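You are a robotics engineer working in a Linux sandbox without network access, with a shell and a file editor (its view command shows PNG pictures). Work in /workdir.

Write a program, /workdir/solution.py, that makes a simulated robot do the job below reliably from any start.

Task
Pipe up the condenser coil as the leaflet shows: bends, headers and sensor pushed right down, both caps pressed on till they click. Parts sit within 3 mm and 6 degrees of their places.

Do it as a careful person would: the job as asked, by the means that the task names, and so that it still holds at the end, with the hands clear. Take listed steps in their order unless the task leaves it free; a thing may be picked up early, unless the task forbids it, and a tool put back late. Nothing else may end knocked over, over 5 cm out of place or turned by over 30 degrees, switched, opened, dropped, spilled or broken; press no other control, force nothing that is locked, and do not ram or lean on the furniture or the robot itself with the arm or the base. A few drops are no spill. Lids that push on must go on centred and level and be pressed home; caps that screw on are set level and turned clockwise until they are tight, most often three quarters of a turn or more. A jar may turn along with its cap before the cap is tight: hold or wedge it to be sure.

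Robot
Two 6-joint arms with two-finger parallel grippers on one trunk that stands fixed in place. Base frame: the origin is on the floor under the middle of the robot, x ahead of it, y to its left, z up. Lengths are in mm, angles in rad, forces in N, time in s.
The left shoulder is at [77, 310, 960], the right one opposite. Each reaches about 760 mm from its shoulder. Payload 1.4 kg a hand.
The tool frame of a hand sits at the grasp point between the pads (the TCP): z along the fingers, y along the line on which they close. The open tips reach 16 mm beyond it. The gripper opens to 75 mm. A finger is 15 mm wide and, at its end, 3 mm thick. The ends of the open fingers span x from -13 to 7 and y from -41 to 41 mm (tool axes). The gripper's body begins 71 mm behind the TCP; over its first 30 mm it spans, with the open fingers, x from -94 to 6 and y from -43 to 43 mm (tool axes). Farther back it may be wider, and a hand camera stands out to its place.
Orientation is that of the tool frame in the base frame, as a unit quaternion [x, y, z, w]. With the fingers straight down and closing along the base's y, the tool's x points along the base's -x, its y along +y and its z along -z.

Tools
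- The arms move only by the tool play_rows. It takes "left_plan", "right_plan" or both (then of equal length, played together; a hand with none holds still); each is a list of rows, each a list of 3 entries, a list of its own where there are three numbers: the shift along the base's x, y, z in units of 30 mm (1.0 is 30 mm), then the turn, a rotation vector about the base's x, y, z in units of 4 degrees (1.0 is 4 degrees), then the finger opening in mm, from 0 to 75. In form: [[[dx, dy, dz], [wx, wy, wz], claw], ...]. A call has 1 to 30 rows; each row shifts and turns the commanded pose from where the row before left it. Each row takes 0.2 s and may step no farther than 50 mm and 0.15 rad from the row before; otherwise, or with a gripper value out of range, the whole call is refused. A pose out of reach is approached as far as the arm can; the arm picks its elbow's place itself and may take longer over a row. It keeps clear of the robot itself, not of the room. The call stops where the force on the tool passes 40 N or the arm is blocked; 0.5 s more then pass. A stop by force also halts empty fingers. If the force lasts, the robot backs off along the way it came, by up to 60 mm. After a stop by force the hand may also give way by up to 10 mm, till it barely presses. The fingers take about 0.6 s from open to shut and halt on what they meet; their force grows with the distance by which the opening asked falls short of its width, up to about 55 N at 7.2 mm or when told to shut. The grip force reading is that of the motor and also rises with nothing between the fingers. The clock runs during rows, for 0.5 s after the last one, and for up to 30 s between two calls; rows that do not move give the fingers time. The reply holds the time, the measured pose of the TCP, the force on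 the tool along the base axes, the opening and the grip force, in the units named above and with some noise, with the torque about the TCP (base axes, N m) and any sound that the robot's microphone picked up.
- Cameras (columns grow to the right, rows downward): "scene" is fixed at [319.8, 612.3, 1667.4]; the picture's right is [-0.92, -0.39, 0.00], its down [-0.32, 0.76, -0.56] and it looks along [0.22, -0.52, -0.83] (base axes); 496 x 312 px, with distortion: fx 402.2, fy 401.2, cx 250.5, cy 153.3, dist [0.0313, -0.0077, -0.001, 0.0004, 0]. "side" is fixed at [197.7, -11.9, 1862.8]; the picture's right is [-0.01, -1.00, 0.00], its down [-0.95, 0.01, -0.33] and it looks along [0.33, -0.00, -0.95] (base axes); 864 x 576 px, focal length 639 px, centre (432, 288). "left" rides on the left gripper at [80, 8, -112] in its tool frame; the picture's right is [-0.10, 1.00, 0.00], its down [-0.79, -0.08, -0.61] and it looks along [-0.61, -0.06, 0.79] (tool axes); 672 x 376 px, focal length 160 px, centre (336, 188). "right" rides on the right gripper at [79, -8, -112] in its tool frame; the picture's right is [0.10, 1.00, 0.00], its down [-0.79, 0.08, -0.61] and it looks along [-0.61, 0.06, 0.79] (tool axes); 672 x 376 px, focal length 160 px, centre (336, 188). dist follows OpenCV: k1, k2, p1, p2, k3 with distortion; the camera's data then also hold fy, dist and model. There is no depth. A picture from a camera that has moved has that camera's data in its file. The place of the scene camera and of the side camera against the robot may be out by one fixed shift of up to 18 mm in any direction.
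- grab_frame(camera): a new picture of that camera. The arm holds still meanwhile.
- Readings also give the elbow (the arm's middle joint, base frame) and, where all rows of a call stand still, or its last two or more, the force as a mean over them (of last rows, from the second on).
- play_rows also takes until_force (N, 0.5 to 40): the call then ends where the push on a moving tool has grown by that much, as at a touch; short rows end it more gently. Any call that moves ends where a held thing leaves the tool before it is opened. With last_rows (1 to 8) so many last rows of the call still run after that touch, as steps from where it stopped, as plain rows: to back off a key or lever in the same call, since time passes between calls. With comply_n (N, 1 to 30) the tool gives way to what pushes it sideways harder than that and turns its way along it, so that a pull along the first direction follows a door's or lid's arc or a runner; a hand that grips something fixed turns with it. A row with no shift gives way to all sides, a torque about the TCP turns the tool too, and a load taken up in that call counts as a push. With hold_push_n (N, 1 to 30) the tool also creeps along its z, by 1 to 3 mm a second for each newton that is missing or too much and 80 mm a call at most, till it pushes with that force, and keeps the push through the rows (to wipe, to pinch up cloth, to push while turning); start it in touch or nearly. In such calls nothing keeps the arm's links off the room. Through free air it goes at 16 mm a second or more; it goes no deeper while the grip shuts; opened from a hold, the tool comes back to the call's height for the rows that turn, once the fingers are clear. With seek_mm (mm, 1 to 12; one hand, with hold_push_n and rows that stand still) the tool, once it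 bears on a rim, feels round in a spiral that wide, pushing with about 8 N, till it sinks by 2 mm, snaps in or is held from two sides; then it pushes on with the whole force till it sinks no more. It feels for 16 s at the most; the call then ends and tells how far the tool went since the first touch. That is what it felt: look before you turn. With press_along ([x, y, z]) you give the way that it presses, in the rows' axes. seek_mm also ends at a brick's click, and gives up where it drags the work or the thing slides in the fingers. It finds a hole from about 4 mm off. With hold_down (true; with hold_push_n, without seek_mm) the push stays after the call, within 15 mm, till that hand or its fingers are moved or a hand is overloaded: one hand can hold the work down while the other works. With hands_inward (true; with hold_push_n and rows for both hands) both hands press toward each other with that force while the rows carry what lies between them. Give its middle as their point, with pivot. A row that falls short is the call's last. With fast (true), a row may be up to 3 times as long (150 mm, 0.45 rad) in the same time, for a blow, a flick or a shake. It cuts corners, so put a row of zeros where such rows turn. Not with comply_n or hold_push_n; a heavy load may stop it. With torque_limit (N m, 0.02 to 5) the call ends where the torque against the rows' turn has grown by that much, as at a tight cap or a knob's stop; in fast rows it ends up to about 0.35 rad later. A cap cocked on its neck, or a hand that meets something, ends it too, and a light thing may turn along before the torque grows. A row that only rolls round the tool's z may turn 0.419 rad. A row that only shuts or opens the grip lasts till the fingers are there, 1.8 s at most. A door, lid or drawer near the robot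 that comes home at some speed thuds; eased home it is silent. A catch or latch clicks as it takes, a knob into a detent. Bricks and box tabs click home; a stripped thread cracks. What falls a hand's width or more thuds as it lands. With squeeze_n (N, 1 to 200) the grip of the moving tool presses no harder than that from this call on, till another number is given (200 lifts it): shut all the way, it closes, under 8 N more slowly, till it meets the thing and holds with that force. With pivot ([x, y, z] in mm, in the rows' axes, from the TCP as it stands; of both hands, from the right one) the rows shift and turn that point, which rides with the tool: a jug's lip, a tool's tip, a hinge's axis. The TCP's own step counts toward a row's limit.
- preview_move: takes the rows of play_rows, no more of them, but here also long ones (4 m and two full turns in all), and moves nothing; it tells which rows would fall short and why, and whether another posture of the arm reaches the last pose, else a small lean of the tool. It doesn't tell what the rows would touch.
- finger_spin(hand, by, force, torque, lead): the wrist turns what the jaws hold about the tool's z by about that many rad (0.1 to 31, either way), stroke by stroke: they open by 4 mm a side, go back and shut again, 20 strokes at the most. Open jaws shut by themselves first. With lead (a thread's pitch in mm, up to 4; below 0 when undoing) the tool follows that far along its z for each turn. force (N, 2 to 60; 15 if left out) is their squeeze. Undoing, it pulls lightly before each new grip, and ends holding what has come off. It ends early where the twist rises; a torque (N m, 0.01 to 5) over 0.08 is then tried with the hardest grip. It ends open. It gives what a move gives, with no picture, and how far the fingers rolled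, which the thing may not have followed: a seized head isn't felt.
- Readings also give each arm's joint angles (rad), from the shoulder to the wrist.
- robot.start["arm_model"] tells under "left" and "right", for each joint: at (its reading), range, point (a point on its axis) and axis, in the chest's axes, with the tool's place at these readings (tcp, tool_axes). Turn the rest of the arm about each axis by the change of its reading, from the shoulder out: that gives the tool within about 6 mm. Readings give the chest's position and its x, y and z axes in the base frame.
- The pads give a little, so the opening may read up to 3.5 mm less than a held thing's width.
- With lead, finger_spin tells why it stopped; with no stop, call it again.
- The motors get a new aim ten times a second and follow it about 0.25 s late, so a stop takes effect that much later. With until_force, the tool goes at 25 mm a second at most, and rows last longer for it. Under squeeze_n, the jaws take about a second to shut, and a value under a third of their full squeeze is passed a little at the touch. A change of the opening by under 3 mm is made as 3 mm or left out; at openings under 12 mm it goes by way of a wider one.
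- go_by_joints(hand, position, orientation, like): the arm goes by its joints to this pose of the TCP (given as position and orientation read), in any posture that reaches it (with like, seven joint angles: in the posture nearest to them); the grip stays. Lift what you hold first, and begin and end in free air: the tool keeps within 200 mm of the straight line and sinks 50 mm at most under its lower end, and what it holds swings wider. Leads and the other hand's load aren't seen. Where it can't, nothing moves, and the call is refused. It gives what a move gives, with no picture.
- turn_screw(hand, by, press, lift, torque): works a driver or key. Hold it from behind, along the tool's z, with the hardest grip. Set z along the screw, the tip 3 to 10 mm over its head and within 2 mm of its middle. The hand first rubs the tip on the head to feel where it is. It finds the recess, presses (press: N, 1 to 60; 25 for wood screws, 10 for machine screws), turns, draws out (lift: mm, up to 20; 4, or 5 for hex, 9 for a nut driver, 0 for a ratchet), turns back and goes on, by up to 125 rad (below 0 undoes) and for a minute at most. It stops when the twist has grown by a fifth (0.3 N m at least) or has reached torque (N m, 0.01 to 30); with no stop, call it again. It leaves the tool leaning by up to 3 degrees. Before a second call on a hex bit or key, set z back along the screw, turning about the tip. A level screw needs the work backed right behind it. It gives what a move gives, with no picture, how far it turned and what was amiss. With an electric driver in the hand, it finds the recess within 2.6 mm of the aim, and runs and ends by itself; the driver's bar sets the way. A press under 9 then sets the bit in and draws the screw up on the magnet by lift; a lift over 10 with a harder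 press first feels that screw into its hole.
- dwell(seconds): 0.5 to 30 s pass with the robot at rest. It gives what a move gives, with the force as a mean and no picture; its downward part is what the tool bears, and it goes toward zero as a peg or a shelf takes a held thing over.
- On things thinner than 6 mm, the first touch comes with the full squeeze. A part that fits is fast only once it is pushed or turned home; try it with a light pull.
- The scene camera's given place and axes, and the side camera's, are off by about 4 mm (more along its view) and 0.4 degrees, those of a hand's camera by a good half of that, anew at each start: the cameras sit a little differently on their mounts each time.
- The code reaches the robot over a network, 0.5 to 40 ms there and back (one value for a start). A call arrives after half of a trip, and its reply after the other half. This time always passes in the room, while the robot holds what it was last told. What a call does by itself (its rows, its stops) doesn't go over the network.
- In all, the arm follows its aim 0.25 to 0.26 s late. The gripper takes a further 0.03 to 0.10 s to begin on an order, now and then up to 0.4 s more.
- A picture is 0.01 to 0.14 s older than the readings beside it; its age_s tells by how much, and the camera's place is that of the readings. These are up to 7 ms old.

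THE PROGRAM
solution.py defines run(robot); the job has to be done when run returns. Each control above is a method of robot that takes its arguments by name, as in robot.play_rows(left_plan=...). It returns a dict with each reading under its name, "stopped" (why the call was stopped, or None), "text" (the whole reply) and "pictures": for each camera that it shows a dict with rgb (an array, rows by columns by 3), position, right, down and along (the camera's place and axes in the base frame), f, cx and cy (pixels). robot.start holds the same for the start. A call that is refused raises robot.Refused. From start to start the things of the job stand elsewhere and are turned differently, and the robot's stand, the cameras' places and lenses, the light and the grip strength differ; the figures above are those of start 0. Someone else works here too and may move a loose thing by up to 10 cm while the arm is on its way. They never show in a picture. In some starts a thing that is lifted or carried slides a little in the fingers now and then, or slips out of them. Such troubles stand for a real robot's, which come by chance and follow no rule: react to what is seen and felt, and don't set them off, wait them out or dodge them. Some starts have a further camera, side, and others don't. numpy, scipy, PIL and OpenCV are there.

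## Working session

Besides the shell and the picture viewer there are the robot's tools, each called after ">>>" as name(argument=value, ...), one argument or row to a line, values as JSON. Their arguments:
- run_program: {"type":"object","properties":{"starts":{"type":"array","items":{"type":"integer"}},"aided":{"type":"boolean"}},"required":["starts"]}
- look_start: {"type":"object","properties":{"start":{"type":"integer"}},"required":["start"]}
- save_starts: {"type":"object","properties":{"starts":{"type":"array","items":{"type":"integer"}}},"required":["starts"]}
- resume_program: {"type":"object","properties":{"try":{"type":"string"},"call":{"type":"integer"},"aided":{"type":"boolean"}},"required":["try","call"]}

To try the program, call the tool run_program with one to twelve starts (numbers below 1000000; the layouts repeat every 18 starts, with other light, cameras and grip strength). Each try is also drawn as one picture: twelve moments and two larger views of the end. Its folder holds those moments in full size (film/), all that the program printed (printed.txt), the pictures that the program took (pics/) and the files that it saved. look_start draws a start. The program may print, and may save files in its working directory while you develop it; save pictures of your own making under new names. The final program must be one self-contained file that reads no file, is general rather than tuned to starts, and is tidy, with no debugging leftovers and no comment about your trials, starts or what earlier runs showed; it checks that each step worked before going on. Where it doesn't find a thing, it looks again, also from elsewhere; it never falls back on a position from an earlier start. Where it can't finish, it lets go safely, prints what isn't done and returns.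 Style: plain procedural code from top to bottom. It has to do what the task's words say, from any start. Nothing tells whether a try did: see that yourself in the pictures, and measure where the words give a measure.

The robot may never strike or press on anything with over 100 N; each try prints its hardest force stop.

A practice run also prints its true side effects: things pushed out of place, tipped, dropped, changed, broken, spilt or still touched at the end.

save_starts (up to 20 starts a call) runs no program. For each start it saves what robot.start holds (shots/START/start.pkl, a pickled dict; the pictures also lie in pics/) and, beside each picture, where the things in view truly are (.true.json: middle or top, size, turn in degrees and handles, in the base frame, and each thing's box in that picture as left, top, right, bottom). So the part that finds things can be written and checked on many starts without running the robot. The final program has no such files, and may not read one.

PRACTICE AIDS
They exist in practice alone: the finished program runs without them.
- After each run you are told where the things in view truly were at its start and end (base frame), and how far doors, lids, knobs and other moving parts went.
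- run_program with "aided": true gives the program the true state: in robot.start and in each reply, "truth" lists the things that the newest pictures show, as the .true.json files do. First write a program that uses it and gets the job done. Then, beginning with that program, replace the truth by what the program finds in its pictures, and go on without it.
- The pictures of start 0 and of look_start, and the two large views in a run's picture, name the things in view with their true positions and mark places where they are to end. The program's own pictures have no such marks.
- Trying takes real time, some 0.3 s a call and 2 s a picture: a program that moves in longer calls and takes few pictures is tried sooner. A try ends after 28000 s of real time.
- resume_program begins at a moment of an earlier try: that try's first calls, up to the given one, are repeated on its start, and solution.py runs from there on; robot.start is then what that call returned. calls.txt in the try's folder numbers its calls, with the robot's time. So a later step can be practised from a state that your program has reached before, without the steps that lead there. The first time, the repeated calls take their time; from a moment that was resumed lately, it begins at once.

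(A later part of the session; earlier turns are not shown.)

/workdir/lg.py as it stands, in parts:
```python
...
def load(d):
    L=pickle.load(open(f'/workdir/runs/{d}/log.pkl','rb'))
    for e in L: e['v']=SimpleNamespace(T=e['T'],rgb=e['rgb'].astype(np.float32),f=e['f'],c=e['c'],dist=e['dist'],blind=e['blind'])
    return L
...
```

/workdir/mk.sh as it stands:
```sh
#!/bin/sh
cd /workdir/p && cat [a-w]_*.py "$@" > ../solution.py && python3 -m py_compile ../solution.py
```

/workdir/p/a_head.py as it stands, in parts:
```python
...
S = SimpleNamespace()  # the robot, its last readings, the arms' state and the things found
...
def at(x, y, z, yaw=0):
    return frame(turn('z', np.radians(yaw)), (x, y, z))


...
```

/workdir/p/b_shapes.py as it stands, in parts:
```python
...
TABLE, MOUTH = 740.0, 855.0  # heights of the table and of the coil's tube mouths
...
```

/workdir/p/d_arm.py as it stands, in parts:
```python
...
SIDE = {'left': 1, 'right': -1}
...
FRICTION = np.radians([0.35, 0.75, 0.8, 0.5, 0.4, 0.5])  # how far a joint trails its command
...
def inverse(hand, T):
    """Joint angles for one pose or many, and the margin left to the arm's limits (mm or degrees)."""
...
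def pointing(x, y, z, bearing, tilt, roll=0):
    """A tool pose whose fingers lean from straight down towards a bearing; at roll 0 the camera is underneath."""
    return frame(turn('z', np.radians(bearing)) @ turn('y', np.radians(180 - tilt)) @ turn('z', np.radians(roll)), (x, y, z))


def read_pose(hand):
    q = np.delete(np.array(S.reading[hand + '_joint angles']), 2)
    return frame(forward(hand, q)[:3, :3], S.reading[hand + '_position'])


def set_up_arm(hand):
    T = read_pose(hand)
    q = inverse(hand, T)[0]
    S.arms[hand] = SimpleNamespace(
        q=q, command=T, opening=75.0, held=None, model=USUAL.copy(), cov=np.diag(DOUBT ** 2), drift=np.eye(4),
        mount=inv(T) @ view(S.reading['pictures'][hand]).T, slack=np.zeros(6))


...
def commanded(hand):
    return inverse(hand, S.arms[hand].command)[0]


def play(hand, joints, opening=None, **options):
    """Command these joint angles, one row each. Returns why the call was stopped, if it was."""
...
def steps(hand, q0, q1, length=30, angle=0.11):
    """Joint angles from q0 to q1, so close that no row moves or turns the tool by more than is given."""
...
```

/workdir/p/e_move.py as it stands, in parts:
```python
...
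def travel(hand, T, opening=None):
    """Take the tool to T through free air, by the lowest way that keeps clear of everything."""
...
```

```bash
cd /workdir && cat p/e_move.py p/g_grasp.py; for f in x_dev.py x_lib.py x4.py; do echo "## $f"; cat p/$f 2>/dev/null || cat $f; done
```

```text
# ---------------------------------------------------------------- moving without touching

CORNER, CELL, CELLS = np.array([100, -750]), 2.0, (450, 750)
GAPS = (0, 2, 4, 6, 8, 12)


def gripper_points(opening):
    """Points on the fingers, the body and the camera, in the tool's axes."""
    points = []
    for z in np.r_[16:-20:-4, -20:-61:-8]:
        front, back, t, u = (np.interp(-z, -FINGER[:, 0], column) for column in FINGER[:, 1:].T)
        for a in np.linspace(0, 1, int((front - back) / 8) + 2):
            points += [[front + (back - front) * a, s * (opening / 2 + y), z] for y in (0, t + (u - t) * a) for s in (1, -1)]
    points += [[x, y, z] for x in np.linspace(-94, 6, 9) for y in np.linspace(-43, 43, 8) for z in (-68, -85)
               if z == -68 or x in (-94, 6) or abs(y) == 43]
    points += [p for z in (-105, -130, -160, -190, -220) for p in ring((-44, 0, z), 30, n=12)]
    points += [[x, 0, z] for x in range(-10, 80, 10) for z in (-130, -120)]
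    camera = np.array([[0, 1, 0], [-0.79, 0, -0.61], [-0.61, 0, 0.79]])
    points += [[80, 0, -112] + np.array([a, b, c]) @ camera for a in (-23, 0, 23) for b in (-15, 0, 15) for c in (-30, -15, 0)]
    return np.array(points)


def relief(extra=()):
    """Height maps of the table with all that is on it, grown by each of the GAPS."""
    heights = np.full(CELLS, TABLE, np.float32)
    pieces = moved(COIL + COIL_BODY, S.coil) + S.fixtures + standing() + list(extra)
    for _, X in sorted(pieces, key=lambda piece: piece[1][:, 2].max()):
        uv = ((X[:, :2] - CORNER)[:, ::-1] / CELL * 16).astype(np.int32)
        cv2.fillConvexPoly(heights, cv2.convexHull(uv), float(X[:, 2].max()), 8, 4)
    return [cv2.dilate(heights, cv2.getStructuringElement(cv2.MORPH_ELLIPSE, (gap + 1, gap + 1))) + gap for gap in GAPS]


def clearance(maps, poses, points):
    """For each tool pose, the widest of the GAPS that the points keep, or -5 if they touch."""
    W = np.einsum('nij,kj->nki', poses[:, :3, :3], points) + poses[:, None, :3, 3]
    i, j = np.moveaxis(np.clip(np.round((W[..., :2] - CORNER) / CELL).astype(int), 0, np.array(CELLS) - 1), -1, 0)
    gaps = np.full(len(poses), -5.0)
    for gap, heights in zip(GAPS, maps):
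        gaps[(W[..., 2] > heights[i, j]).all(1)] = gap
    return gaps


def hand_points(hand):
    arm = S.arms[hand]
    load = [X[::4] for _, X in held_shape(hand, camera_mount(hand))]
    return np.vstack([gripper_points(max(arm.opening, S.reading[hand + '_width']))] + load)


def rest_pose(hand):
    return pointing(330, 370 * SIDE[hand], 1010, 0, 10)


def raised(hand, T, height):
    """T lifted by that height, and drawn towards the shoulder as far as is needed to stay in reach."""
    inward = (shoulder(hand) - T[:3, 3]) * [1, 1, 0]
    options = np.array([frame(p=inward / np.linalg.norm(inward) * d + [0, 0, height]) @ T for d in range(0, 200, 10)])
    return options[np.argmax(margin(hand, options) > 3)]


def travel(hand, T, opening=None):
    """Take the tool to T through free air, by the lowest way that keeps clear of everything."""
    arm, maps = S.arms[hand], relief()
    points, here = hand_points(hand), tool_pose(hand)
    best = None
    for first, last in sorted(((a, b) for a in (0, 30, 70, 120, 200) for b in (0, 30, 70, 120, 200)), key=sum):
        stops = [raised(hand, pose, height) for pose, height in ((here, first), (T, last)) if height] + [T]
        way = [commanded(hand)]
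        for stop in stops:
            way += steps(hand, way[-1], joints_for(hand, stop))
        error = base_error(hand), joint_error(hand, way[-1])
        fine = np.array([error[0] @ forward(hand, q + error[1]) for a, b in zip(way, way[1:]) for q in np.linspace(a, b, 5)[1:]])
        gaps = np.minimum(clearance(maps, fine, points), clearance(maps, up(-8) @ fine, points) + 6)
        from_ends = np.minimum(*(np.linalg.norm(fine[:, :3, 3] - end[:3, 3], axis=1) for end in (here, T)))
        lack = np.maximum(np.minimum(from_ends / 3 - 5, 12) - gaps, 0).sum()
        if best is None or lack < best[0]:
            best = lack, way[1:]
        if lack == 0:
            break
    arm.drift = np.eye(4)
    return play(hand, eased(best[1]), opening)


def eased(way):
    """The same way with a gentle end."""
    return way if len(way) < 2 else way[:-1] + [0.4 * way[-2] + 0.6 * way[-1], 0.1 * way[-2] + 0.9 * way[-1], way[-1]]


def slide(hand, T, step=6, opening=None):
    """Take the tool straight to T, with each joint's command ahead of it by that joint's friction."""
    arm, here = S.arms[hand], tool_pose(hand)
    move = untwist(inv(here) @ T)
    count = int(max(np.linalg.norm(move[:3]) / step, np.linalg.norm(move[3:]) / 0.04)) + 1
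    way, last, lead = [], arm.q, commanded(hand) - arm.q
    for k in range(1, count + 1):
        q = joints_for(hand, here @ twist(move * k / count))
        lead = np.clip(lead + 6 * (q - last), -FRICTION, FRICTION)
        way += steps(hand, way[-1] if way else commanded(hand), q + lead)
        last = q
    return play(hand, way, opening)


def aim(hand, T, point, within=1.2, tries=5, back=8):
    """Bring a point of the tool to where it is at T. The joints stick, so each try comes down afresh from above."""
    arm = S.arms[hand]
    way = joints_for(hand, T) - joints_for(hand, up(back) @ T)
    arm.slack = sense = np.where(way < 0, -1.0, 1.0)
    goal, lead, way = joints_for(hand, T), sense * FRICTION, sense * np.maximum(abs(way), FRICTION)
    for attempt in range(tries):
        start = goal - way - sense * FRICTION
        play(hand, steps(hand, commanded(hand), start, 8) + [start] + [goal + lead - way * a for a in (1, 0.66, 0.33, 0)])
        miss = carry(tool_pose(hand), point) - carry(T, point)
        note('aim', miss)
        if np.linalg.norm(miss * [1, 1, 0.6]) < within * (1 + attempt / 8):
            break
        lead = lead + np.clip(goal - arm.q, -2 * FRICTION, 2 * FRICTION) / (attempt + 1.2)
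    return np.linalg.norm(miss)


def sink(hand, depth):
    """Go on downward from where aim() ended, so that each joint keeps its lead."""
    here, command = tool_pose(hand), commanded(hand)
    start = joints_for(hand, here)
    return play(hand, [command + joints_for(hand, up(-z) @ here) - start for z in np.linspace(0, depth, int(depth / 2) + 2)[1:]])


def push(hand, force, point):
    """Press straight down at a point of the tool: each joint is commanded as far ahead as it will yield."""
    arm = S.arms[hand]
    load = torques(hand, arm.q, [0, 0, -force], point) / STIFFNESS
    way = steps(hand, commanded(hand), arm.q + load + FRICTION * np.clip(load / FRICTION, -1, 1), 8, 0.04)
    return play(hand, way + way[-1:])


def relax(hand):
    """Take the push off."""
    for _ in range(2):
        play(hand, steps(hand, commanded(hand), S.arms[hand].q, 12, 0.05))


def set_fingers(hand, opening, **options):
    play(hand, [commanded(hand)] * 2, opening, **options)
    return S.reading[hand + '_width']


# ---------------------------------------------------------------- choosing a grasp

TIP = np.array([3.0, 0, 16])  # the corner of the fingertips that is lowest when the camera is underneath
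PAD = np.array([-4.0, 0, 7])  # the middle of the pads' ends


def grasp(R, spot, point, width, cost=0.0):
    """The tool turned by R in a part's axes, with a point of the tool at a spot of the part."""
    return SimpleNamespace(T=frame(R, np.subtract(spot, R @ point)), width=width, cost=cost)


def pinches(bearings, tilts, height, width, cost=0.0):
    """Grasps of something upright, with a level closing axis and the fingertips at that height."""
    return [grasp(pointing(0, 0, 0, b, t)[:3, :3], (0, 0, height), TIP, width, cost + 0.2 * abs(t - 35))
            for b in bearings for t in tilts]


def tube_grasps(spots, cants, leans, width):
    """Grasps of a tube along x, with the closing axis canted round the tube and the fingers leaning along it."""
    return [grasp(turn('z', side) @ turn('x', np.radians(a)) @ turn('y', np.radians(180 - b)), spot, PAD, width,
                  0.15 * np.hypot(a, b) + 0.1 * abs(spot[0]))
            for spot in spots for a in cants for b in leans for side in (0, np.pi)]


def header_grasps(r, stub):
    spots = [(x, 0, 60) for x in (-55, -35, 35, 55)]
    return (pinches(range(0, 360, 6), range(20, 70, 4), 75, 2 * stub)
            + tube_grasps(spots, range(-48, 49, 6), range(-30, 61, 6), 2 * r))


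GRASPS = {
    'bend': pinches((90, -90), range(14, 60, 2), 13, 50.8) + tube_grasps([(0, 0, 36.65)], [0], range(-30, 64, 3), 12.7),
    'inlet header': header_grasps(9.5, 7.9),
    'outlet header': header_grasps(7.94, 6.35),
    'red cap': pinches(range(0, 360, 5), range(10, 60, 2), 5, 22),
    'blue cap': pinches(range(0, 360, 5), range(10, 60, 2), 5, 18),
    'sensor': pinches(range(0, 360, 5), range(10, 66, 3), 29, 16),
}
TURNS = {'bend': (0, 180), 'inlet header': (0, 180), 'outlet header': (0, 180)}  # the rest is round


def fitness(hand, poses, maps, opening, lifts=(0, 20)):
    """How well tool poses suit an arm, by its reach and by the room round the fingers; far below 0 if not at all."""
    reach = np.min([margin(hand, up(z) @ poses) for z in lifts], 0)
    wrist = poses[:, :3, 3] + poses[:, :3, :3] @ [-OFFSET, 0, -HAND]
    merit = np.full(len(poses), -1000.0)
    ok = (reach > 2) & (wrist[:, 1] * SIDE[hand] > -80)
    gaps = clearance(maps, poses[ok], gripper_points(opening))
    merit[ok] = np.interp(reach[ok], [2, 8, 20], [0, 20, 30]) + np.interp(gaps, [-5, 0, 2, 4, 8], [-1000, -25, 0, 15, 22])
    return merit


def plan(parts, seat):
    """The best part, hand and grasp for a seat, and the way round in which the part is to sit there."""
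    kind, options = parts[0].kind, []
    grasps = GRASPS[kind]
    poses, widths, costs = (np.array([getattr(g, name) for g in grasps]) for name in ('T', 'width', 'cost'))
    before, after = relief(), relief(extra=moved(parts[0].shape, seat))
    for hand in SIDE:
        def rate(T, maps, useful):
            merit = np.full(len(grasps), -1000.0)
            for width in set(widths[useful]):
                some = useful & (widths == width)
                merit[some] = fitness(hand, T @ poses[some], maps, width + CLEAR)
            return merit
        for part in parts:
            taking = rate(part.T, before, np.ones(len(grasps), bool))
            for angle in TURNS.get(kind, range(0, 360, 10)):
                target = seat @ at(0, 0, 0, angle)
                merit = taking + rate(target, after, taking > -100) - costs + 15 * part.loose
                best = merit.argmax()
                options.append(SimpleNamespace(merit=merit[best], part=part, hand=hand, grasp=grasps[best], target=target))
    best = max(options, key=lambda option: option.merit)
    return best if best.merit > -100 else None


CLEAR = 16  # how much wider than a part the fingers open


## x_dev.py
import pickle, time
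np.set_printoptions(precision=2, suppress=True, linewidth=200)
LOG=[]
def deg(v): return np.r_[v[:3],np.degrees(v[3:])]
def keep(tag,v,**k):
    LOG.append(dict(tag=tag,T=v.T,rgb=v.rgb.astype(np.uint8),f=v.f,c=v.c,dist=v.dist,blind=v.blind,coil=S.coil,parts=[(p.kind,p.T) for p in S.parts],time=S.reading['time'],**k))
def dump(): pickle.dump(LOG,open('log.pkl','wb'))
def truth(name,near=None):
    t=[a for a in S.truth if name in a['name']]
    if near is not None: t=[min(t,key=lambda a:np.linalg.norm(np.array(a['centre'])-near))]
    return t
def note(*a): print('   ',*[round(float(x),2) if isinstance(x,(float,np.floating)) else x for x in a])
## x_lib.py
def seat(a, b, depth=11):
    d = MOUTHS[b] - MOUTHS[a]
    return at(*((MOUTHS[a] + MOUTHS[b]) / 2)[:2], -depth, np.degrees(np.arctan2(d[1], d[0])))


def setup(robot):
    S.robot, S.reading, S.arms, S.parts, S.fixtures = robot, robot.start, {}, [], []
    for hand in SIDE: set_up_arm(hand)
    v = view(robot.start['pictures']['scene'])
    T = spot_coil(v, np.array([640, 25, MOUTH]), (150, 225, 0), range(-12, 13, 4))
    S.coil = fit([v], COIL, T, spread(10, 10, .1, .01, .01, 3), (2, 1.5, 1.5)).T
    S.fixtures = box(GREY, (S.coil[0,3] + 95, -300, TABLE), (1000, 400, 1000))
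    for hand in SIDE: travel(hand, rest_pose(hand))
    for hand, s in SIDE.items():
        x, y = S.coil[:2, 3]
        for T in (pointing(x - 110, y + s * 110, 960, -s * 20, 35), pointing(x - 60, y + s * 90, 950, -s * 15, 45, 80), pointing(x - 90, y + s * 60, 950, -s * 20, 45, -70)):
            travel(hand, T); v = look(hand); keep('cal', v)
        print(hand, v.anchored, np.degrees(S.arms[hand].model[:6]), deg(S.arms[hand].model[6:12]), deg(S.arms[hand].model[12:]))
        travel(hand, rest_pose(hand))
    off = np.mean([S.arms[h].model[6:9] for h in SIDE], 0) * [1, 1, 0]; S.off=off
    for t in robot.start['truth']:
        for key, kind in (('coil bend', 'bend'), ('inlet', 'inlet header'), ('outlet', 'outlet header'), ('red', 'red cap'), ('blue', 'blue cap'), ('yellow', 'sensor')):
            if key in t['name']:
                S.parts.append(SimpleNamespace(kind=kind, shape=SHAPES[kind], T=at(t['centre'][0]+off[0], t['centre'][1]+off[1], t['foot_top_z'][0], t['yaw']), done=False, loose=t['foot_top_z'][0]<742))

## x4.py
KEY={'bend':'coil bend','inlet header':'inlet','outlet header':'outlet','red cap':'red','blue cap':'blue','sensor':'yellow'}
def tell(tag,kind,near):
    S.truth=S.robot.grab_frame(camera='scene')['truth']
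    if not truth(KEY[kind]): S.truth=S.robot.grab_frame(camera='side')['truth']
    if not truth(KEY[kind]): return
    t=truth(KEY[kind], near - S.off)[0]; print('  ',tag, 'TRUTH', t['centre'], t['yaw'], t['tilt'], t['foot_top_z'])
def sounds(): return [l for l in S.reading['text'].split('\n') if not l.startswith(('left','right','chest','time','truth'))]
def part_pose(hand): return tool_pose(hand) @ camera_mount(hand) @ S.arms[hand].held.grip
def do(kind,seat_,mouth,spots,forces):
    parts=[p for p in S.parts if p.kind==kind and not p.done]; t=time.process_time(); o=plan(parts,seat_)
    if not o: print('NO PLAN',kind); return
    hand,part,g=o.hand,o.part,o.grasp; arm=S.arms[hand]
    print('PLAN',kind,hand,round(o.merit),'tilt',round(180-lean_of(g.T)),'cant',round(np.degrees(np.arcsin(g.T[2,1]))),g.T[:3,3],g.width,round(time.process_time()-t,1))
    travel(hand, raised(hand,part.T@g.T,35), g.width+CLEAR)
    v = look(hand); f = search(v, part.shape, part.T, spread(8, 8, 1, .3, .3, 4), (14, 14, 0), others=standing(part)); keep('pre', v, Tp=f.T,kind=kind)
    note('found', v.anchored, f.score, f.count, deg(untwist(inv(part.T) @ f.T))); part.T = f.T
    aim(hand, part.T @ g.T, PAD)
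    v = look(hand); f = fit([v], part.shape, part.T, spread(1.5, 1.5, 1, .3, .3, 1), others=standing(part)); keep('pre2', v, Tp=f.T,kind=kind)
    note('found', v.anchored, f.score, f.count, deg(untwist(inv(part.T) @ f.T))); part.T = f.T
    w=set_fingers(hand,0); note('grasp err',w, deg(untwist(inv(part.T) @ tool_pose(hand)@inv(g.T))))
    part.grip = inv(tool_pose(hand) @ camera_mount(hand)) @ part.T; arm.held = part; part.T = None
    slide(hand, up(22) @ tool_pose(hand),3)
    depth=mouth-o.target[2,3]
    def goal(z): return up(z+depth)@o.target @ inv(part.grip) @ inv(camera_mount(hand))
    def show(tag): note(tag,deg(untwist(inv(up(depth)@o.target)@part_pose(hand))),np.array(S.reading[hand+'_contact_force']),*sounds())
    travel(hand, goal(15))
    v = look(hand); f = fit([v], part.shape, v.T @ part.grip, spread(1.5, 1.5, 1.5, 3, 3, 3), others=standing()+moved(COIL,S.coil)); keep('held', v, Tp=f.T,kind=kind)
    note('held', v.anchored, f.score, f.count, deg(untwist(inv(v.T @ part.grip) @ f.T)), deg(np.sqrt(np.diag(f.cov)))); part.grip = inv(v.T) @ f.T
    foot = (camera_mount(hand) @ part.grip)[:3, 3]
    aim(hand,goal(3),foot); show('hover'); tell('hover',kind,seat_[:3,3])
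    sink(hand,9); show('sunk')
    for F in (3,6,10): push(hand,F,foot); show('F%d'%F)
    tell('pushed',kind,seat_[:3,3]); relax(hand); show('relaxed'); keep('in',look(hand),Tp=part_pose(hand),kind=kind)
    part.T=part_pose(hand); part.done=True; set_fingers(hand,g.width+CLEAR-4); arm.held=None; slide(hand,up(25)@tool_pose(hand),4); tell('free',kind,seat_[:3,3])
    v=look(hand); f=fit([v],part.shape,part.T,spread(1,1,4,3,3,1),others=standing(part)+moved(COIL,S.coil)); keep('free',v,Tp=f.T,kind=kind); part.T=f.T
    note('seen',f.score,f.count,deg(untwist(inv(up(depth)@o.target)@f.T)))
    for spot in spots:
        p=carry(part.T,spot); poses=np.array([grasp(pointing(0,0,0,b,t)[:3,:3],p,TIP,0).T for b in range(-60,61,10) for t in range(10,70,2)])
        m=fitness(hand,up(5)@poses,relief(),0,(-5,10)); lever=np.array([np.abs(torques(hand,inverse(hand,T)[0],[0,0,-1],TIP)[3:]).max() if x>-100 else 999 for T,x in zip(poses,m)]); k=(m-lever*.7).argmax(); T=poses[k]
        note('press',m[k],lever[k],180-lean_of(T),margin(hand,T))
        set_fingers(hand,0); travel(hand,up(15)@T); aim(hand,up(3)@T,TIP); sink(hand,5)
        for F in forces:
            st=push(hand,F,TIP); note('F',F,carry(tool_pose(hand),TIP)-p,np.array(S.reading[hand+'_contact_force']),*sounds())
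            if st: break
        relax(hand); slide(hand,up(20)@tool_pose(hand),4); tell('pressed',kind,seat_[:3,3])
        v=look(hand); f=fit([v],part.shape,part.T,spread(1,1,4,3,3,1),others=standing(part)+moved(COIL,S.coil)); keep('pressed',v,Tp=f.T,kind=kind); part.T=f.T
        note('seen',f.score,f.count,deg(untwist(inv(up(depth)@o.target)@f.T)))
    travel(hand,rest_pose(hand)); return part
def run(robot):
  setup(robot)
  try:
    for pair in ((1,2),(8,16)): do('bend',S.coil@seat(*pair,12),MOUTH,[(0,0,43)],(3,10,16))
    H={}
    for kind,pair,r in (('inlet header',(0,4),9.5),('outlet header',(19,23),8)): H[kind]=do(kind,S.coil@seat(*pair,12),MOUTH,[(70,0,60+r),(-70,0,60+r)],(3,10,16))
    for kind,h in (('red cap','inlet header'),('blue cap','outlet header')):
        if H[h]: T=at(*carry(H[h].T,(0,0,96-14))); do(kind,T,T[2,3]+14,[(0,0,18)],(3,6,9,12,14,16,18,20,22,25))
    do('sensor',S.coil@at(*WELL)@up(-22),MOUTH+WELL[2],[(0,0,54)],(3,10,16))
  finally: dump()
```

View /workdir/start0/pics/000_side.png

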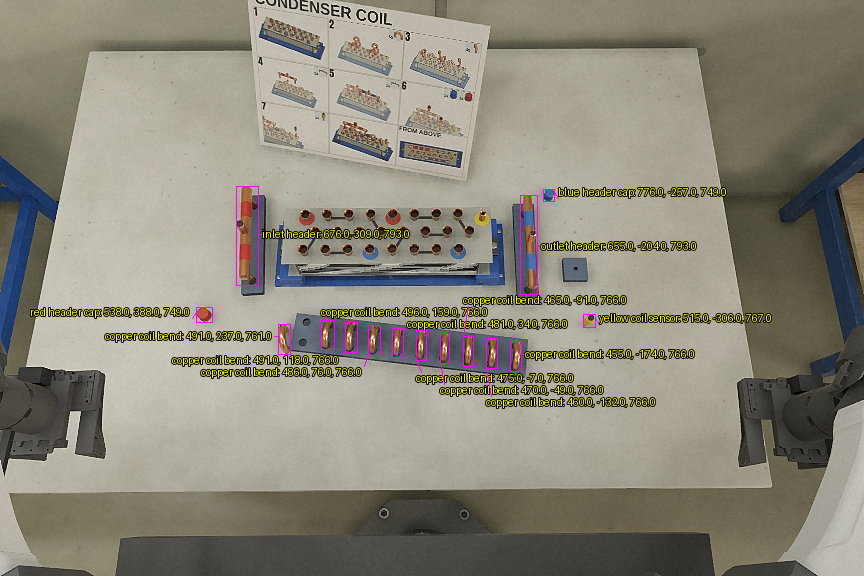

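```bash
cd /workdir && cat lg.py mont.py; ls runs/011_start17 runs/011_start17/pics | head -40; cat runs/011_start17/printed.txt | tail -120; cat shots/0/pics/000_scene.true.json 2>/dev/null | head -c 2500; ls shots/0 shots/0/pics
```

```text
import glob,sys
for f in sorted(glob.glob('/workdir/p/[a-w]_*.py')): exec(compile(open(f).read(),f,'exec'))
exec(open('/workdir/p/x_dev.py').read())
from mont import mont
def load(d):
    L=pickle.load(open(f'/workdir/runs/{d}/log.pkl','rb'))
    for e in L: e['v']=SimpleNamespace(T=e['T'],rgb=e['rgb'].astype(np.float32),f=e['f'],c=e['c'],dist=e['dist'],blind=e['blind'])
    return L
def rect(v,target,width=120,size=(400,320),marks=()):
    T=v.T; z=np.array(target,float)-T[:3,3]; f=size[0]*np.linalg.norm(z)/width; z/=np.linalg.norm(z); x=np.cross(z,(0,0,1)); x/=np.linalg.norm(x); y=np.cross(z,x)
    a,b=np.meshgrid(np.arange(size[0])-size[0]/2+.5,np.arange(size[1])-size[1]/2+.5)
    D=(a[...,None]*x+b[...,None]*y+f*z)@T[:3,:3]
    im=cv2.remap(np.ascontiguousarray(v.rgb[...,::-1]),pixels(v,D).astype(np.float32),None,cv2.INTER_CUBIC).clip(0,255).astype(np.uint8)
    for P,col in marks:
        P=P-T[:3,3]
        for p in P:
            if p@z>10: cv2.circle(im,(int(p@x/(p@z)*f+size[0]/2),int(p@y/(p@z)*f+size[1]/2)),0,col,-1)
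    return im
def partview(e,kind='bend',width=120,size=(400,320),coil=True):
    v=e['v']; T=e['Tp']; oth=[x for k,t in e['parts'] if t is not None and np.linalg.norm(t[:3,3]-T[:3,3])>8 for x in moved(SHAPES[k],t)]
    m=[(carry(T,outline(v,SHAPES[kind],T,oth+moved(COIL,e['coil']))[:,:3]),(0,255,0))]
    if coil: m.append((carry(e['coil'],outline(v,COIL,e['coil'],oth+moved(SHAPES[kind],T))[:,:3]),(255,255,0)))
    return rect(v,carry(T,[0,0,15]),width,size,m)
import sys,cv2,numpy as np
def mont(ims,cols,out,labels=None):
    ims=[cv2.imread(i) if isinstance(i,str) else i for i in ims]
    h=max(i.shape[0] for i in ims); w=max(i.shape[1] for i in ims)
    rows=(len(ims)+cols-1)//cols; M=np.zeros((rows*h,cols*w,3),np.uint8)
    for k,i in enumerate(ims):
        y,x=k//cols*h,k%cols*w; M[y:y+i.shape[0],x:x+i.shape[1]]=i
        if labels: cv2.putText(M,str(labels[k]),(x+4,y+18),0,.6,(0,255,255),2)
    cv2.imwrite(out,M)
runs/011_start17:
calls.txt
film
film.png
log.pkl
pics
printed.txt
solution.py

runs/011_start17/pics:
000_left.json
000_left.png
000_right.json
000_right.png
000_scene.json
000_scene.png
000_side.json
000_side.png
005_left.json
005_left.png
008_left.json
008_left.png
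011_left.json
011_left.png
015_right.json
015_right.png
017_right.json
017_right.png
020_right.json
020_right.png
024_left.json
024_left.png
027_left.json
027_left.png
033_left.json
033_left.png
038_scene.json
038_scene.png
044_scene.json
044_scene.png
    aim [ 0.37 -3.46 -2.77]
    aim [-1.13 -0.14 -2.33]
    aim [1.41 1.06 8.13]
    aim [ 0.24  0.05 -3.27]
    aim [ 0.93  0.26 -1.91]
    F 3 [-10.89  -8.96 -22.06] [-0.7 -0.5  0.3] stops so far: 2
    F 10 [-46.9 -30.  -76.4] [-3.3 -0.5  1. ] stops so far: 2
    F 16 [-54.72 -34.13 -86.53] [-6.1 -2.  14.4] stops so far: 2
   pressed TRUTH [577.0, 2.0, 889.0] 90.0 7 [841.0, 938.0]
    seen 1.0 1 [  4.92  -1.85 -12.07  -1.82  -0.77   0.24]
PLAN red cap left 107 tilt 44 cant 0 [-8.65  2.32 18.59] 22 0.5
    found False 0.94 85 [-4.75  2.73 -0.08  0.    0.01  0.23]
    aim [-3.34 -1.36 -0.66]
    aim [ 0.91  3.27 -0.13]
    aim [-0.14  1.67 -0.67]
    aim [ 1.72  0.98 -0.43]
    aim [ 0.82  1.37 -0.55]
    found False 0.92 81 [ 0.45 -0.19  0.67  0.01 -0.   -0.  ]
    grasp err 20.0 [-0.27 -1.19 -1.53 -0.   -0.49 -1.22]
    held True 0.61 47 [-0.22 -1.16 -0.48  1.4   2.48  0.04] [1.28 0.6  0.47 1.73 2.19 2.99]
    aim [-1.   17.34 -9.64]
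    aim [ 0.41 12.73 -4.37]
    aim [-0.47 12.1  -3.01]
    aim [ 1.23 10.65 -0.68]
    aim [ 2.28 10.17  0.96]
    hover [ 2.28 10.17  3.96  1.85 -0.69  0.92] [7.7 1.8 2.2] stops so far: 2
   hover TRUTH [642.0, 125.0, 953.0] 1.0 3 [943.0, 963.0]
    sunk [ 4.77 10.76  2.38  1.93 -1.56  1.31] [1.3 4.5 2.6] stops so far: 2
    F3 [ -7.71  22.28 -22.85   5.39   2.34   1.21] [-3.   0.4  2.2] stops so far: 2
    F6 [ -8.97  21.72 -25.37   6.36   2.67   0.25] [-3.4  1.1  7.4] stops so far: 2
    F10 [ -2.62  22.95 -19.45   6.46   1.25   0.12] [-0.5 -0.6  0.3] stops so far: 3 stopped in row 6 (left hand): the arm was blocked (hand on something outside); the commanded pose is now the measured one
   pushed TRUTH [637.0, 134.0, 930.0] 0.0 5 [920.0, 940.0]
    relaxed [ -5.19  23.92 -22.96   6.63   2.07   0.09] [-2.2 -0.1  0.4] stops so far: 3
   free TRUTH [774.0, 152.0, 750.0] -95.0 87 [736.0, 765.0]
    seen 0.15 11 [ -5.19  21.79 -20.94   6.3    2.14  -0.1 ]
    press 27.96 108.43 54.0 23.16
    aim [ -8.57   0.46 -11.02]
    aim [-5.18 -2.63 -1.89]
    aim [-2.06 -1.27 -0.2 ]
    aim [-1.96 -1.4  -4.92]
    aim [-0.98 -1.16 -2.18]
    F 3 [ -4.93   1.8  -15.81] [ 3.3 -2.4  6.6] stops so far: 3
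    F 6 [ -6.14   0.62 -17.31] [ 1.9 -2.1  8.9] stops so far: 3
    F 9 [ -6.57   2.44 -19.31] [-1.1  0.3 12. ] stops so far: 3
    F 12 [ -6.78   1.37 -20.5 ] [ 0.9 -1.7 15. ] stops so far: 3
    F 14 [  0.27  -1.08 -10.02] [ 0.7 -1.8  0.9] stops so far: 4 stopped in row 4 (left hand): the arm was blocked (hand on something outside); the commanded pose is now the measured one
   pressed TRUTH [774.0, 152.0, 750.0] -95.0 87 [736.0, 765.0]
    seen 0.08 3 [ -5.17  21.75 -20.55   6.27   2.18  -0.1 ]
PLAN blue cap right 108 tilt 40 cant 0 [ 5.65  5.65 19.19] 18 0.7
    found False 0.85 66 [ 2.8  -4.73  0.7   0.    0.01  0.05]
    aim [10.31 -5.67 15.39]
    aim [10.09 -5.47 14.34]
    aim [-3.12 -0.12 -2.63]
    aim [-0.97 -1.07 -3.01]
    aim [-2.62  1.62 -2.59]
    found False 0.94 75 [ 0.63 -0.12 -0.47  0.01 -0.02  0.01]
    grasp err 17.2 [-0.46 -0.47 -2.25 -0.33  0.46 -0.06]
    held True 0.69 51 [ 0.6  -0.27 -0.94 -0.53 -0.35  0.01] [0.94 1.   0.6  2.4  2.3  2.98]
    aim [ 3.74 -2.21 -4.51]
    aim [-0.79 -1.5  -3.91]
    aim [-0.91 -0.03 -2.86]
    aim [ 0.49 -0.05 -1.65]
    hover [-0.45 -0.2   1.35  0.3  -0.   -0.08] [3.2 1.9 0.8] stops so far: 4
   hover TRUTH [572.0, 5.0, 949.0] 150.0 1 [940.0, 958.0]
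    sunk [-0.24 -0.74 -1.68 -0.13  0.22 -0.12] [4.5 2.  3.5] stops so far: 4
    F3 [-1.46  0.41 -3.15 -0.12  0.54  0.32] [ 0.  -0.6  4.5] stops so far: 4
    F6 [-1.11  0.02 -4.58  0.18  0.74  0.89] [0.5 1.1 8.7] stops so far: 4
    F10 [-0.9   0.26 -6.79  0.63  0.96  1.36] [-1.4 -1.2 11. ] stops so far: 4
   pushed TRUTH [574.0, 5.0, 946.0] 151.0 2 [937.0, 955.0]
    relaxed [-7.37 -1.78 -2.24  0.1   2.74  1.62] [1.3 0.6 0.9] stops so far: 4
   free TRUTH [502.0, 1.0, 749.0] -79.0 90 [738.0, 760.0]
    seen 0.14 11 [-6.6  -2.72  3.34  0.72  2.85  1.61]
    press 45.0 119.51 62.0 27.96
    aim [ 1.7  -1.63 -9.22]
    aim [ 0.96 -0.08 -1.39]
    F 3 [ -6.52  -4.98 -30.04] [-1.8 -1.9 -0.2] stops so far: 4
    F 6 [-24.67 -13.4  -78.78] [-2.9 -2.4 -0.1] stops so far: 4
    F 9 [ -54.23  -24.57 -139.73] [-1.2 -1.1  0. ] stops so far: 4
    F 12 [ -88.55  -37.3  -199.56] [-3.3 -4.3  1.3] stops so far: 4
    F 14 [ -88.97  -35.65 -206.72] [-0.9 -0.9 14.7] stops so far: 4
    F 16 [ -89.7   -34.23 -207.87] [-0.9  0.  18.8] stops so far: 4
    F 18 [ -90.65  -32.81 -208.46] [-0.8  0.  20.3] stops so far: 4
    F 20 [ -90.52  -33.49 -209.04] [-0.3  0.4 23.3] stops so far: 4
    F 22 [ -90.06  -34.6  -209.9 ] [-1.1 -0.8 24.8] stops so far: 4
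    F 25 [ -92.26  -34.23 -212.03] [-0.5  0.4 27. ] stops so far: 4
   pressed TRUTH [502.0, 1.0, 749.0] -79.0 90 [738.0, 760.0]
    seen 0.0 0 [-6.6  -2.72  3.34  0.72  2.85  1.61]
PLAN sensor right 112 tilt 37 cant 0 [-7.23  0.   43.58] 16 1.0
    found False 0.9 98 [ 5.81  6.77 -0.6  -0.   -0.   -0.19]
    aim [ 2.59  3.59 -7.33]
    aim [ 1.86 -2.9   0.07]
    aim [ 3.34 -1.87  1.08]
    aim [ 0.9  -2.97  0.37]
    aim [ 2.37 -1.78  0.76]
    found False 0.11 13 [-0.64  1.02 -0.46 -0.03 -0.01 -0.  ]
    grasp err 0.0 [ 0.08 -2.49 -0.32 -0.25  0.15 -0.3 ]
    held True 0.0 0 [ 0.   -0.03 -0.    0.08  0.01  0.  ] [1.5  1.47 1.5  2.89 3.   3.  ]
    aim [ 1.1  -1.83 -9.18]
    aim [-0.72 -0.96 -5.16]
    aim [ 0.9  -0.81 -0.97]
    hover [ 0.9  -0.81  2.03 -0.03 -0.3  -0.02] [7.8 2.5 0. ] stops so far: 4
   hover TRUTH [485.0, -223.0, 748.0] -14.0 90 [738.0, 758.0]
    sunk [ 0.24 -1.2  -7.46 -0.06 -0.19 -0.02] [3.6 1.  0.5] stops so far: 4
    F3 [-14.24  -6.87 -31.94  -1.85   3.8    0.54] [-2.  -1.6  1.7] stops so far: 4
    F6 [-15.    -7.51 -34.7   -2.06   4.31   0.96] [-3.7 -1.7  7. ] stops so far: 4
    F10 [-15.64  -7.06 -36.39  -2.19   4.67   1.42] [-2.2  0.4 12.2] stops so far: 4
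   pushed TRUTH [485.0, -223.0, 748.0] -14.0 90 [738.0, 758.0]
    relaxed [-11.58  -5.97 -30.01  -3.18   3.87   2.35] [1.4 1.  0.4] stops so far: 4
   free TRUTH [485.0, -223.0, 748.0] -14.0 90 [738.0, 758.0]
    seen 0.19 19 [-10.94  -7.12 -31.73  -1.4    3.61   2.11]
    press 43.97 91.12 42.0 23.59
    aim [  0.69  -1.72 -10.06]
    aim [3.43 0.37 3.02]
    aim [ 0.42 -0.71 -2.55]
    aim [ 0.03 -0.21  1.14]
    F 3 [-12.08  -6.83 -27.13] [-4.  -1.6 -0.3] stops so far: 4
    F 10 [-20.63 -11.73 -47.38] [-2.8 -1.1  9.6] stops so far: 4
    F 16 [-21.75 -14.23 -51.  ] [ 2.  -0.1 18.5] stops so far: 4
   pressed TRUTH [485.0, -223.0, 748.0] -14.0 90 [738.0, 758.0]
    seen 0.0 0 [-10.93  -7.12 -31.75  -1.39   3.63   2.11]
{"time_s": 0.0, "things": [{"name": "copper coil bend", "centre": [491.0, 237.0, 761.0], "size": [51.0, 13.0, 43.0], "yaw": -173.0, "tilt": 0, "foot_top_z": [740.0, 783.0], "box": [237, 218, 257, 231]}, {"name": "copper coil bend", "centre": [496.0, 159.0, 766.0], "size": [51.0, 13.0, 43.0], "yaw": -7.0, "tilt": 0, "foot_top_z": [745.0, 788.0], "box": [248, 189, 266, 204]}, {"name": "copper coil bend", "centre": [491.0, 118.0, 766.0], "size": [51.0, 13.0, 43.0], "yaw": -7.0, "tilt": 0, "foot_top_z": [745.0, 788.0], "box": [256, 177, 274, 191]}, {"name": "copper coil bend", "centre": [486.0, 76.0, 766.0], "size": [51.0, 13.0, 43.0], "yaw": -7.0, "tilt": 0, "foot_top_z": [745.0, 788.0], "box": [263, 165, 281, 179]}, {"name": "copper coil bend", "centre": [481.0, 34.0, 766.0], "size": [51.0, 13.0, 43.0], "yaw": -7.0, "tilt": 0, "foot_top_z": [745.0, 788.0], "box": [271, 153, 289, 168]}, {"name": "copper coil bend", "centre": [475.0, -7.0, 766.0], "size": [51.0, 13.0, 43.0], "yaw": -7.0, "tilt": 0, "foot_top_z": [745.0, 788.0], "box": [278, 142, 296, 157]},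 {"name": "copper coil bend", "centre": [470.0, -49.0, 766.0], "size": [51.0, 13.0, 43.0], "yaw": -7.0, "tilt": 0, "foot_top_z": [745.0, 788.0], "box": [285, 131, 303, 145]}, {"name": "copper coil bend", "centre": [465.0, -91.0, 766.0], "size": [51.0, 13.0, 43.0], "yaw": -7.0, "tilt": 0, "foot_top_z": [745.0, 788.0], "box": [292, 121, 309, 135]}, {"name": "copper coil bend", "centre": [460.0, -132.0, 766.0], "size": [51.0, 13.0, 43.0], "yaw": -7.0, "tilt": 0, "foot_top_z": [745.0, 788.0], "box": [298, 111, 316, 125]}, {"name": "copper coil bend", "centre": [455.0, -174.0, 766.0], "size": [51.0, 13.0, 43.0], "yaw": -7.0, "tilt": 0, "foot_top_z": [745.0, 788.0], "box": [305, 101, 321, 115]}, {"name": "inlet header", "centre": [676.0, 309.0, 793.0], "size": [180.0, 19.0, 96.0], "yaw": 4.0, "tilt": 0, "foot_top_z": [745.0, 841.0], "box": [127, 199, 199, 235]}, {"name": "outlet header", "centre": [655.0, -204.0, 793.0], "size": [180.0, 16.0, 96.0], "yaw": 0.0, "tilt": 0, "foot_top_z": [745.0, 841.0], "box": [226, 62, 283, 93]}, {"name": "yellow coil sensor", "centre": [515.0, -306.0, 767.0], "size": [16.0, 16.0, 54.0], "yaw": -168.0, "tilt": 0, "foot_top_z": [740.0, 794.0], "box": [305, 65, 312, 79]}, {"name": "red header cap", "centre": [538.0, 388.0, 749.0], "size": [22.0, 22.0, 18.0], "yaw": -148.0, "tilt": 0, "foot_top_z": [740.0, 758.0], "box": [197, 269, 207, 282]}, {"name": "blue header cap", "centre": [77shots/0:
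pics
start.pkl

shots/0/pics:
000_left.json
000_left.png
000_left.true.json
000_right.json
000_right.png
000_right.true.json
000_scene.json
000_scene.png
000_scene.true.json
000_side.json
000_side.png
000_side.true.json
```

```bash
cd /workdir && grep -il "dither\|shake\|wiggle" -r p src *.py runs/*/solution.py; wc -l runs/*/solution.py | tail -12; sed -n 1,60p runs/004_start0/solution.py | cut -c1-200 | tail -45; python3 - <<'E'
import json,glob,numpy as np
for s in range(18):
    th={}
    for f in glob.glob(f'shots/{s}/pics/*.true.json'):
        for t in json.load(open(f))['things']: th[(t['name'],tuple(t['centre']))]=t
    o=[]
    for k in ('inlet','outlet','red','blue','yellow'):
        o+=[f"{k[:3]}({t['centre'][0]:.0f},{t['centre'][1]:.0f},f{t['foot_top_z'][0]:.0f}"+(f",y{t['yaw']:.0f})" if 'let' in k else ')') for t in th.values() if k in t['name']]
    b=[t for t in th.values() if 'bend' in t['name']]
    r=sorted([t for t in b if t['foot_top_z'][0]>742],key=lambda t:t['centre'][1])
    o+=[f"rack{len(r)}({r[0]['centre'][0]:.0f},{r[0]['centre'][1]:.0f})-({r[-1]['centre'][0]:.0f},{r[-1]['centre'][1]:.0f})"]+[f"L({t['centre'][0]:.0f},{t['centre'][1]:.0f},y{t['yaw']:.0f},t{t['tilt']})" for t in b if t['foot_top_z'][0]<=742]
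    print(s,'side' if glob.glob(f'shots/{s}/pics/*side.png') else '----',' '.join(o))
E
```

```text
   301 runs/005_start12/solution.py
   301 runs/005_start16/solution.py
   301 runs/005_start17/solution.py
   301 runs/005_start5/solution.py
    80 runs/006_start0/solution.py
    80 runs/006_start17/solution.py
    83 runs/007_start17/solution.py
   744 runs/008_start0/solution.py
   653 runs/009_start0/solution.py
   744 runs/010_start0/solution.py
   837 runs/011_start17/solution.py
  5224 total
def ik(hand,p,R):
    s=SIDE[hand]; w=p-R@[OFFSET,0,HAND]-[60,300*s,960.]
    az=np.arctan2(w[1],w[0]); M=rot('z',-az)@R
    f=np.arctan2(M[0,2],M[2,2])%(2*np.pi); b=-np.arcsin(M[1,2]); c=np.arctan2(M[1,0],M[1,1])
    r=np.hypot(w[0],w[1])-20-WRIST*np.sin(f); h=w[2]-WRIST*np.cos(f); d=np.hypot(r,h)
    e=np.arccos(np.clip((d*d-UPPER**2-FORE**2)/(2*UPPER*FORE),-1,1))
    q2=np.arctan2(r,h)-np.arctan2(FORE*np.sin(e),UPPER+FORE*np.cos(e))
    q=np.array([-s*az,q2,e+0.24,f-q2-e-0.24,np.pi/2-s*b,-s*c])
    return q,UPPER+FORE-d
def tool(az,tilt,roll):
    "fingers lean by tilt toward azimuth az; roll 0 has the camera underneath"
    return rot('z',np.radians(az))@rot('y',np.pi-np.radians(tilt))@rot('z',np.radians(roll))
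def pose(r,hand): return np.array(r[hand+'_position'],float),Rot.from_quat(r[hand+'_orientation']).as_matrix()
def joints(r,hand): return np.delete(np.array(r[hand+'_joint angles']),2)
LOG=[]
class S: pass
def begin(robot):
    S.robot=robot; S.r=robot.start
    S.cmd={h:pose(robot.start,h) for h in SIDE}; S.grip={h:75. for h in SIDE}
def play(hand,poses,grip=None,**kw):
    if grip is not None: S.grip[hand]=grip
    rows=[];p0,R0=S.cmd[hand]
    for p,R in poses:
        rows.append([((p-p0)/30).tolist(),(Rot.from_matrix(R@R0.T).as_rotvec(degrees=True)/4).tolist(),float(S.grip[hand])]); p0,R0=p,R
    S.cmd[hand]=(p0,R0)
    for k in range(0,len(rows),30):
        S.r=S.robot.play_rows(**{hand+'_plan':rows[k:k+30]},**kw)
        if S.r['stopped']: print('STOP',S.r['stopped'])
    return S.r
def path(hand,p,R,step=35,turn=0.12):
    q0,_=ik(hand,*S.cmd[hand]); q1,m=ik(hand,p,R)
    if m<0 or (q1<LOW).any() or (q1>HIGH).any(): print('UNREACH',q1,m)
    n=1
    while True:
        P=[fk(hand,q0+(q1-q0)*k/n) for k in range(n)]+[(p,R)]
        if all(np.linalg.norm(a[0]-b[0])<=step and Rot.from_matrix(a[1]@b[1].T).magnitude()<=turn for a,b in zip(P,P[1:])): return P[1:]
        n+=1
def line(hand,p,R,step=10,turn=0.08):
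    p0,R0=S.cmd[hand]; w=Rot.from_matrix(R@R0.T).as_rotvec()
    n=int(max(1,np.ceil(np.linalg.norm(p-p0)/step),np.ceil(np.linalg.norm(w)/turn)))
    return [(p0+(p-p0)*k/n,Rot.from_rotvec(w*k/n).as_matrix()@R0) for k in range(1,n+1)]
def report(hand,tag=''):
    p,R=pose(S.r,hand); pc,Rc=S.cmd[hand]; q=joints(S.r,hand)
    print(tag,'t',S.r['time'],'p',p,'dp',p-pc,'dR',Rot.from_matrix(R@Rc.T).as_rotvec(degrees=True),'dq',np.degrees(q-ik(hand,pc,Rc)[0]),'fk',fk(hand,q)[0]-p,'F',np.array(S.r[hand+'_contact_force']),'w
def snap(cam,tag=''):
0 side inl(676,309,f745,y4) out(655,-204,f745,y0) red(538,388,f740) blu(776,-257,f740) yel(515,-306,f740) rack9(455,-174)-(496,159) L(491,237,y-173,t0)
1 side inl(629,277,f745,y-27) out(643,-254,f745,y2) red(726,407,f740) blu(575,-410,f740) yel(513,-315,f740) rack9(454,-141)-(464,195) L(422,-255,y59,t0) L(458,6,y-92,t0)
2 side inl(666,281,f745,y3) out(682,-258,f745,y0) red(705,344,f740) blu(666,-418,f740) yel(540,-254,f740) rack10(486,-206)-(467,172)
3 side inl(708,255,f745,y-20) out(683,-265,f745,y9) red(561,242,f740) blu(765,-412,f740) yel(486,-394,f740) rack9(502,-248)-(482,87) L(482,182,y100,t0)
4 side inl(740,392,f745,y6) out(656,-160,f745,y-8) red(428,318,f740) blu(757,-277,f740) yel(535,-276,f740) rack9(501,-51)-(501,285) L(503,-181,y-30,t0) L(501,96,y-90,t0)
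5 side inl(611,305,f745,y12) out(614,-259,f745,y2) red(782,357,f740) blu(770,-311,f740) yel(456,-242,f740) rack10(487,-156)-(471,221)
6 side inl(752,279,f745,y-6) out(665,-255,f745,y-1) red(754,376,f740) blu(671,-309,f740) yel(475,-292,f740) rack9(493,-96)-(485,240) L(397,-116,y67,t0)
7 side inl(599,346,f745,y24) out(742,-208,f745,y-4) red(780,398,f740) blu(741,-276,f740) yel(555,-335,f740) rack10(514,-221)-(483,156) L(499,-32,y-85,t0)
8 side inl(774,341,f745,y-15) out(677,-211,f745,y-1) red(605,312,f740) blu(710,-333,f740) yel(567,-277,f740) rack10(475,-204)-(500,173)
9 side inl(626,411,f745,y8) out(679,-152,f745,y1) red(704,501,f740) blu(490,-324,f740) yel(562,-215,f740) rack9(471,-103)-(483,233) L(477,308,y167,t0)
10 side inl(655,273,f745,y-7) out(718,-252,f745,y2) red(516,331,f740) blu(562,-337,f740) yel(458,-277,f740) rack10(525,-197)-(506,180)
11 side inl(724,366,f745,y-26) out(579,-152,f745,y-4) red(542,383,f740) blu(718,-301,f740) yel(666,-325,f740) rack10(461,-69)-(509,306)
12 side inl(644,346,f745,y-26) out(637,-224,f745,y-2) red(506,346,f740) blu(787,-323,f740) yel(640,-319,f740) rack8(475,-97)-(475,197) L(357,200,y-110,t0) L(475,-248,y-28,t0)
13 side inl(654,249,f745,y-15) out(656,-303,f745,y0) red(577,352,f740) blu(725,-440,f740) yel(560,-363,f740) rack9(467,-193)-(493,142) L(565,-234,y-78,t0)
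14 side inl(678,357,f745,y7) out(679,-170,f745,y-6) red(797,432,f740) blu(786,-268,f740) yel(477,-313,f740) rack9(477,-16)-(491,319) L(472,-112,y176,t0) L(483,131,y-92,t0)
15 side inl(688,376,f745,y-6) out(690,-159,f745,y-1) red(522,416,f740) blu(706,-257,f740) yel(635,-380,f740) rack9(454,-38)-(523,290) L(478,-153,y136,t0)
16 side inl(626,281,f745,y18) out(735,-272,f745,y-8) red(727,382,f740) blu(521,-266,f740) yel(511,-331,f740) rack10(457,-135)-(456,243) L(457,54,y-90,t0)
17 side inl(659,355,f745,y-29) out(635,-218,f745,y7) red(637,464,f740) blu(560,-435,f740) yel(482,-248,f740) rack9(455,-21)-(454,315) L(488,-82,y-140,t0)
```

```bash
cd /workdir && cat > p/x5.py <<'E'
def run(robot):
    S.robot, S.reading, S.arms, S.parts, S.fixtures = robot, robot.start, {}, [], []
    for hand in SIDE: set_up_arm(hand)
    S.coil=at(650,20,MOUTH); rng=np.random.default_rng(0)
    hand='left'; T=pointing(560,120,960,-20,35); travel(hand,T); Q=inverse(hand,T)[0]; arm=S.arms[hand]
    def err(): return np.degrees(arm.q-Q), read_pose(hand)[:3,3]-T[:3,3]
    def come(sg): 
        a=Q+sg*np.radians(2.5); play(hand,steps(hand,commanded(hand),a,20)+[a]+steps(hand,a,Q,10))
    for sg in (1,-1,1,-1): come(sg*np.ones(6)); print('dir',sg,*err())
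    pat=np.array([1,1,-1,1,1,1])
    for name,amps,rep in (('A',np.linspace(2,.5,14),2),('B',np.linspace(2.4,.5,28),1),('C',np.linspace(1.5,.6,14),2),('D',np.linspace(3.5,.5,28),1),('E',np.linspace(2,.5,8),1)):
        E=[]
        for k in range(7):
            come(rng.choice([-1,1],6))
            play(hand,[Q+(-1)**i*a*FRICTION*pat for i,a in enumerate(amps) for _ in range(rep)]+[Q])
            E.append(np.r_[err()])
        E=np.array(E); print(name,'mean',E.mean(0),'\n   std',E.std(0))
E
./mk.sh x_dev.py x5.py
```

```text
(no output)
```

>>> run_program(
  starts=[0],
)

```text
start 0: the program ran to its end; ended at 278 s after 75 calls; force stops 0; side effects: none; picture: runs/012_start0/film.png
truly, at the start (base frame, mm): copper coil bend middle [491.0, 237.0, 761.0], turned -173.0 degrees; copper coil bend middle [496.0, 159.0, 766.0], turned -7.0 degrees; copper coil bend middle [491.0, 118.0, 766.0], turned -7.0 degrees; copper coil bend middle [486.0, 76.0, 766.0], turned -7.0 degrees; copper coil bend middle [481.0, 34.0, 766.0], turned -7.0 degrees; copper coil bend middle [475.0, -7.0, 766.0], turned -7.0 degrees; copper coil bend middle [470.0, -49.0, 766.0], turned -7.0 degrees; copper coil bend middle [465.0, -91.0, 766.0], turned -7.0 degrees; copper coil bend middle [460.0, -132.0, 766.0], turned -7.0 degrees; copper coil bend middle [455.0, -174.0, 766.0], turned -7.0 degrees; inlet header middle [676.0, 309.0, 793.0], turned 4.0 degrees; outlet header middle [655.0, -204.0, 793.0], turned 0.0 degrees; yellow coil sensor middle [515.0, -306.0, 767.0], turned -168.0 degrees; red header cap middle [538.0, 388.0, 749.0], turned -148.0 degrees; blue header cap middle [776.0, -257.0, 749.0], turned -102.0 degrees
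truly, at the end (base frame, mm): copper coil bend middle [491.0, 237.0, 761.0], turned -173.0 degrees; copper coil bend middle [496.0, 159.0, 766.0], turned -7.0 degrees; copper coil bend middle [491.0, 118.0, 766.0], turned -7.0 degrees; copper coil bend middle [486.0, 76.0, 766.0], turned -7.0 degrees; copper coil bend middle [481.0, 34.0, 766.0], turned -7.0 degrees; copper coil bend middle [475.0, -7.0, 766.0], turned -7.0 degrees; copper coil bend middle [470.0, -49.0, 766.0], turned -7.0 degrees; copper coil bend middle [465.0, -91.0, 766.0], turned -7.0 degrees; copper coil bend middle [460.0, -132.0, 766.0], turned -7.0 degrees; copper coil bend middle [455.0, -174.0, 766.0], turned -7.0 degrees; inlet header middle [676.0, 309.0, 793.0], turned 4.0 degrees; outlet header middle [655.0, -204.0, 793.0], turned 0.0 degrees; yellow coil sensor middle [515.0, -306.0, 767.0], turned -168.0 degrees; red header cap middle [538.0, 388.0, 749.0], turned -148.0 degrees; blue header cap middle [776.0, -257.0, 749.0], turned -102.0 degrees; bend holder block middle [478.0, 14.0, 747.0], turned -97.0 degrees
dir 1 [0.47 1.14 0.41 0.65 0.44 0.37] [ -5.1  -1.7 -13.7]
dir -1 [-0.36 -0.57 -0.86 -0.15 -0.5  -0.4 ] [ 4.2  0.9 10.8]
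dir 1 [0.27 1.13 0.18 0.31 0.34 0.34] [ -2.5  -1.  -11.7]
dir -1 [-0.14 -0.64 -0.57 -0.16 -0.3  -0.45] [ 2.7 -0.2  9.5]
A mean [-0.03  0.2  -0.11  0.03 -0.08  0.03  0.3  -0.06 -1.13] 
   std [0.1  0.18 0.38 0.28 0.05 0.09 0.75 1.04 1.11]
B mean [-0.41 -0.01  0.36 -0.22 -0.29 -0.25  0.63  3.17 -1.77] 
   std [0.13 0.18 0.45 0.31 0.17 0.15 0.72 0.7  1.06]
C mean [-0.59  0.26  0.16 -0.09 -0.49 -0.44  1.23  4.21 -3.2 ] 
   std [0.09 0.14 0.22 0.17 0.1  0.09 0.68 0.69 1.08]
D mean [-0.62  0.09 -0.03  0.03 -0.56 -0.38  1.47  4.19 -0.66] 
   std [0.03 0.13 0.17 0.24 0.12 0.16 0.77 0.27 0.7 ]
E mean [-0.58  0.33 -0.06  0.03 -0.55 -0.32  1.46  3.8  -2.66] 
   std [0.09 0.42 0.35 0.32 0.12 0.12 0.74 0.98 2.5 ]
```

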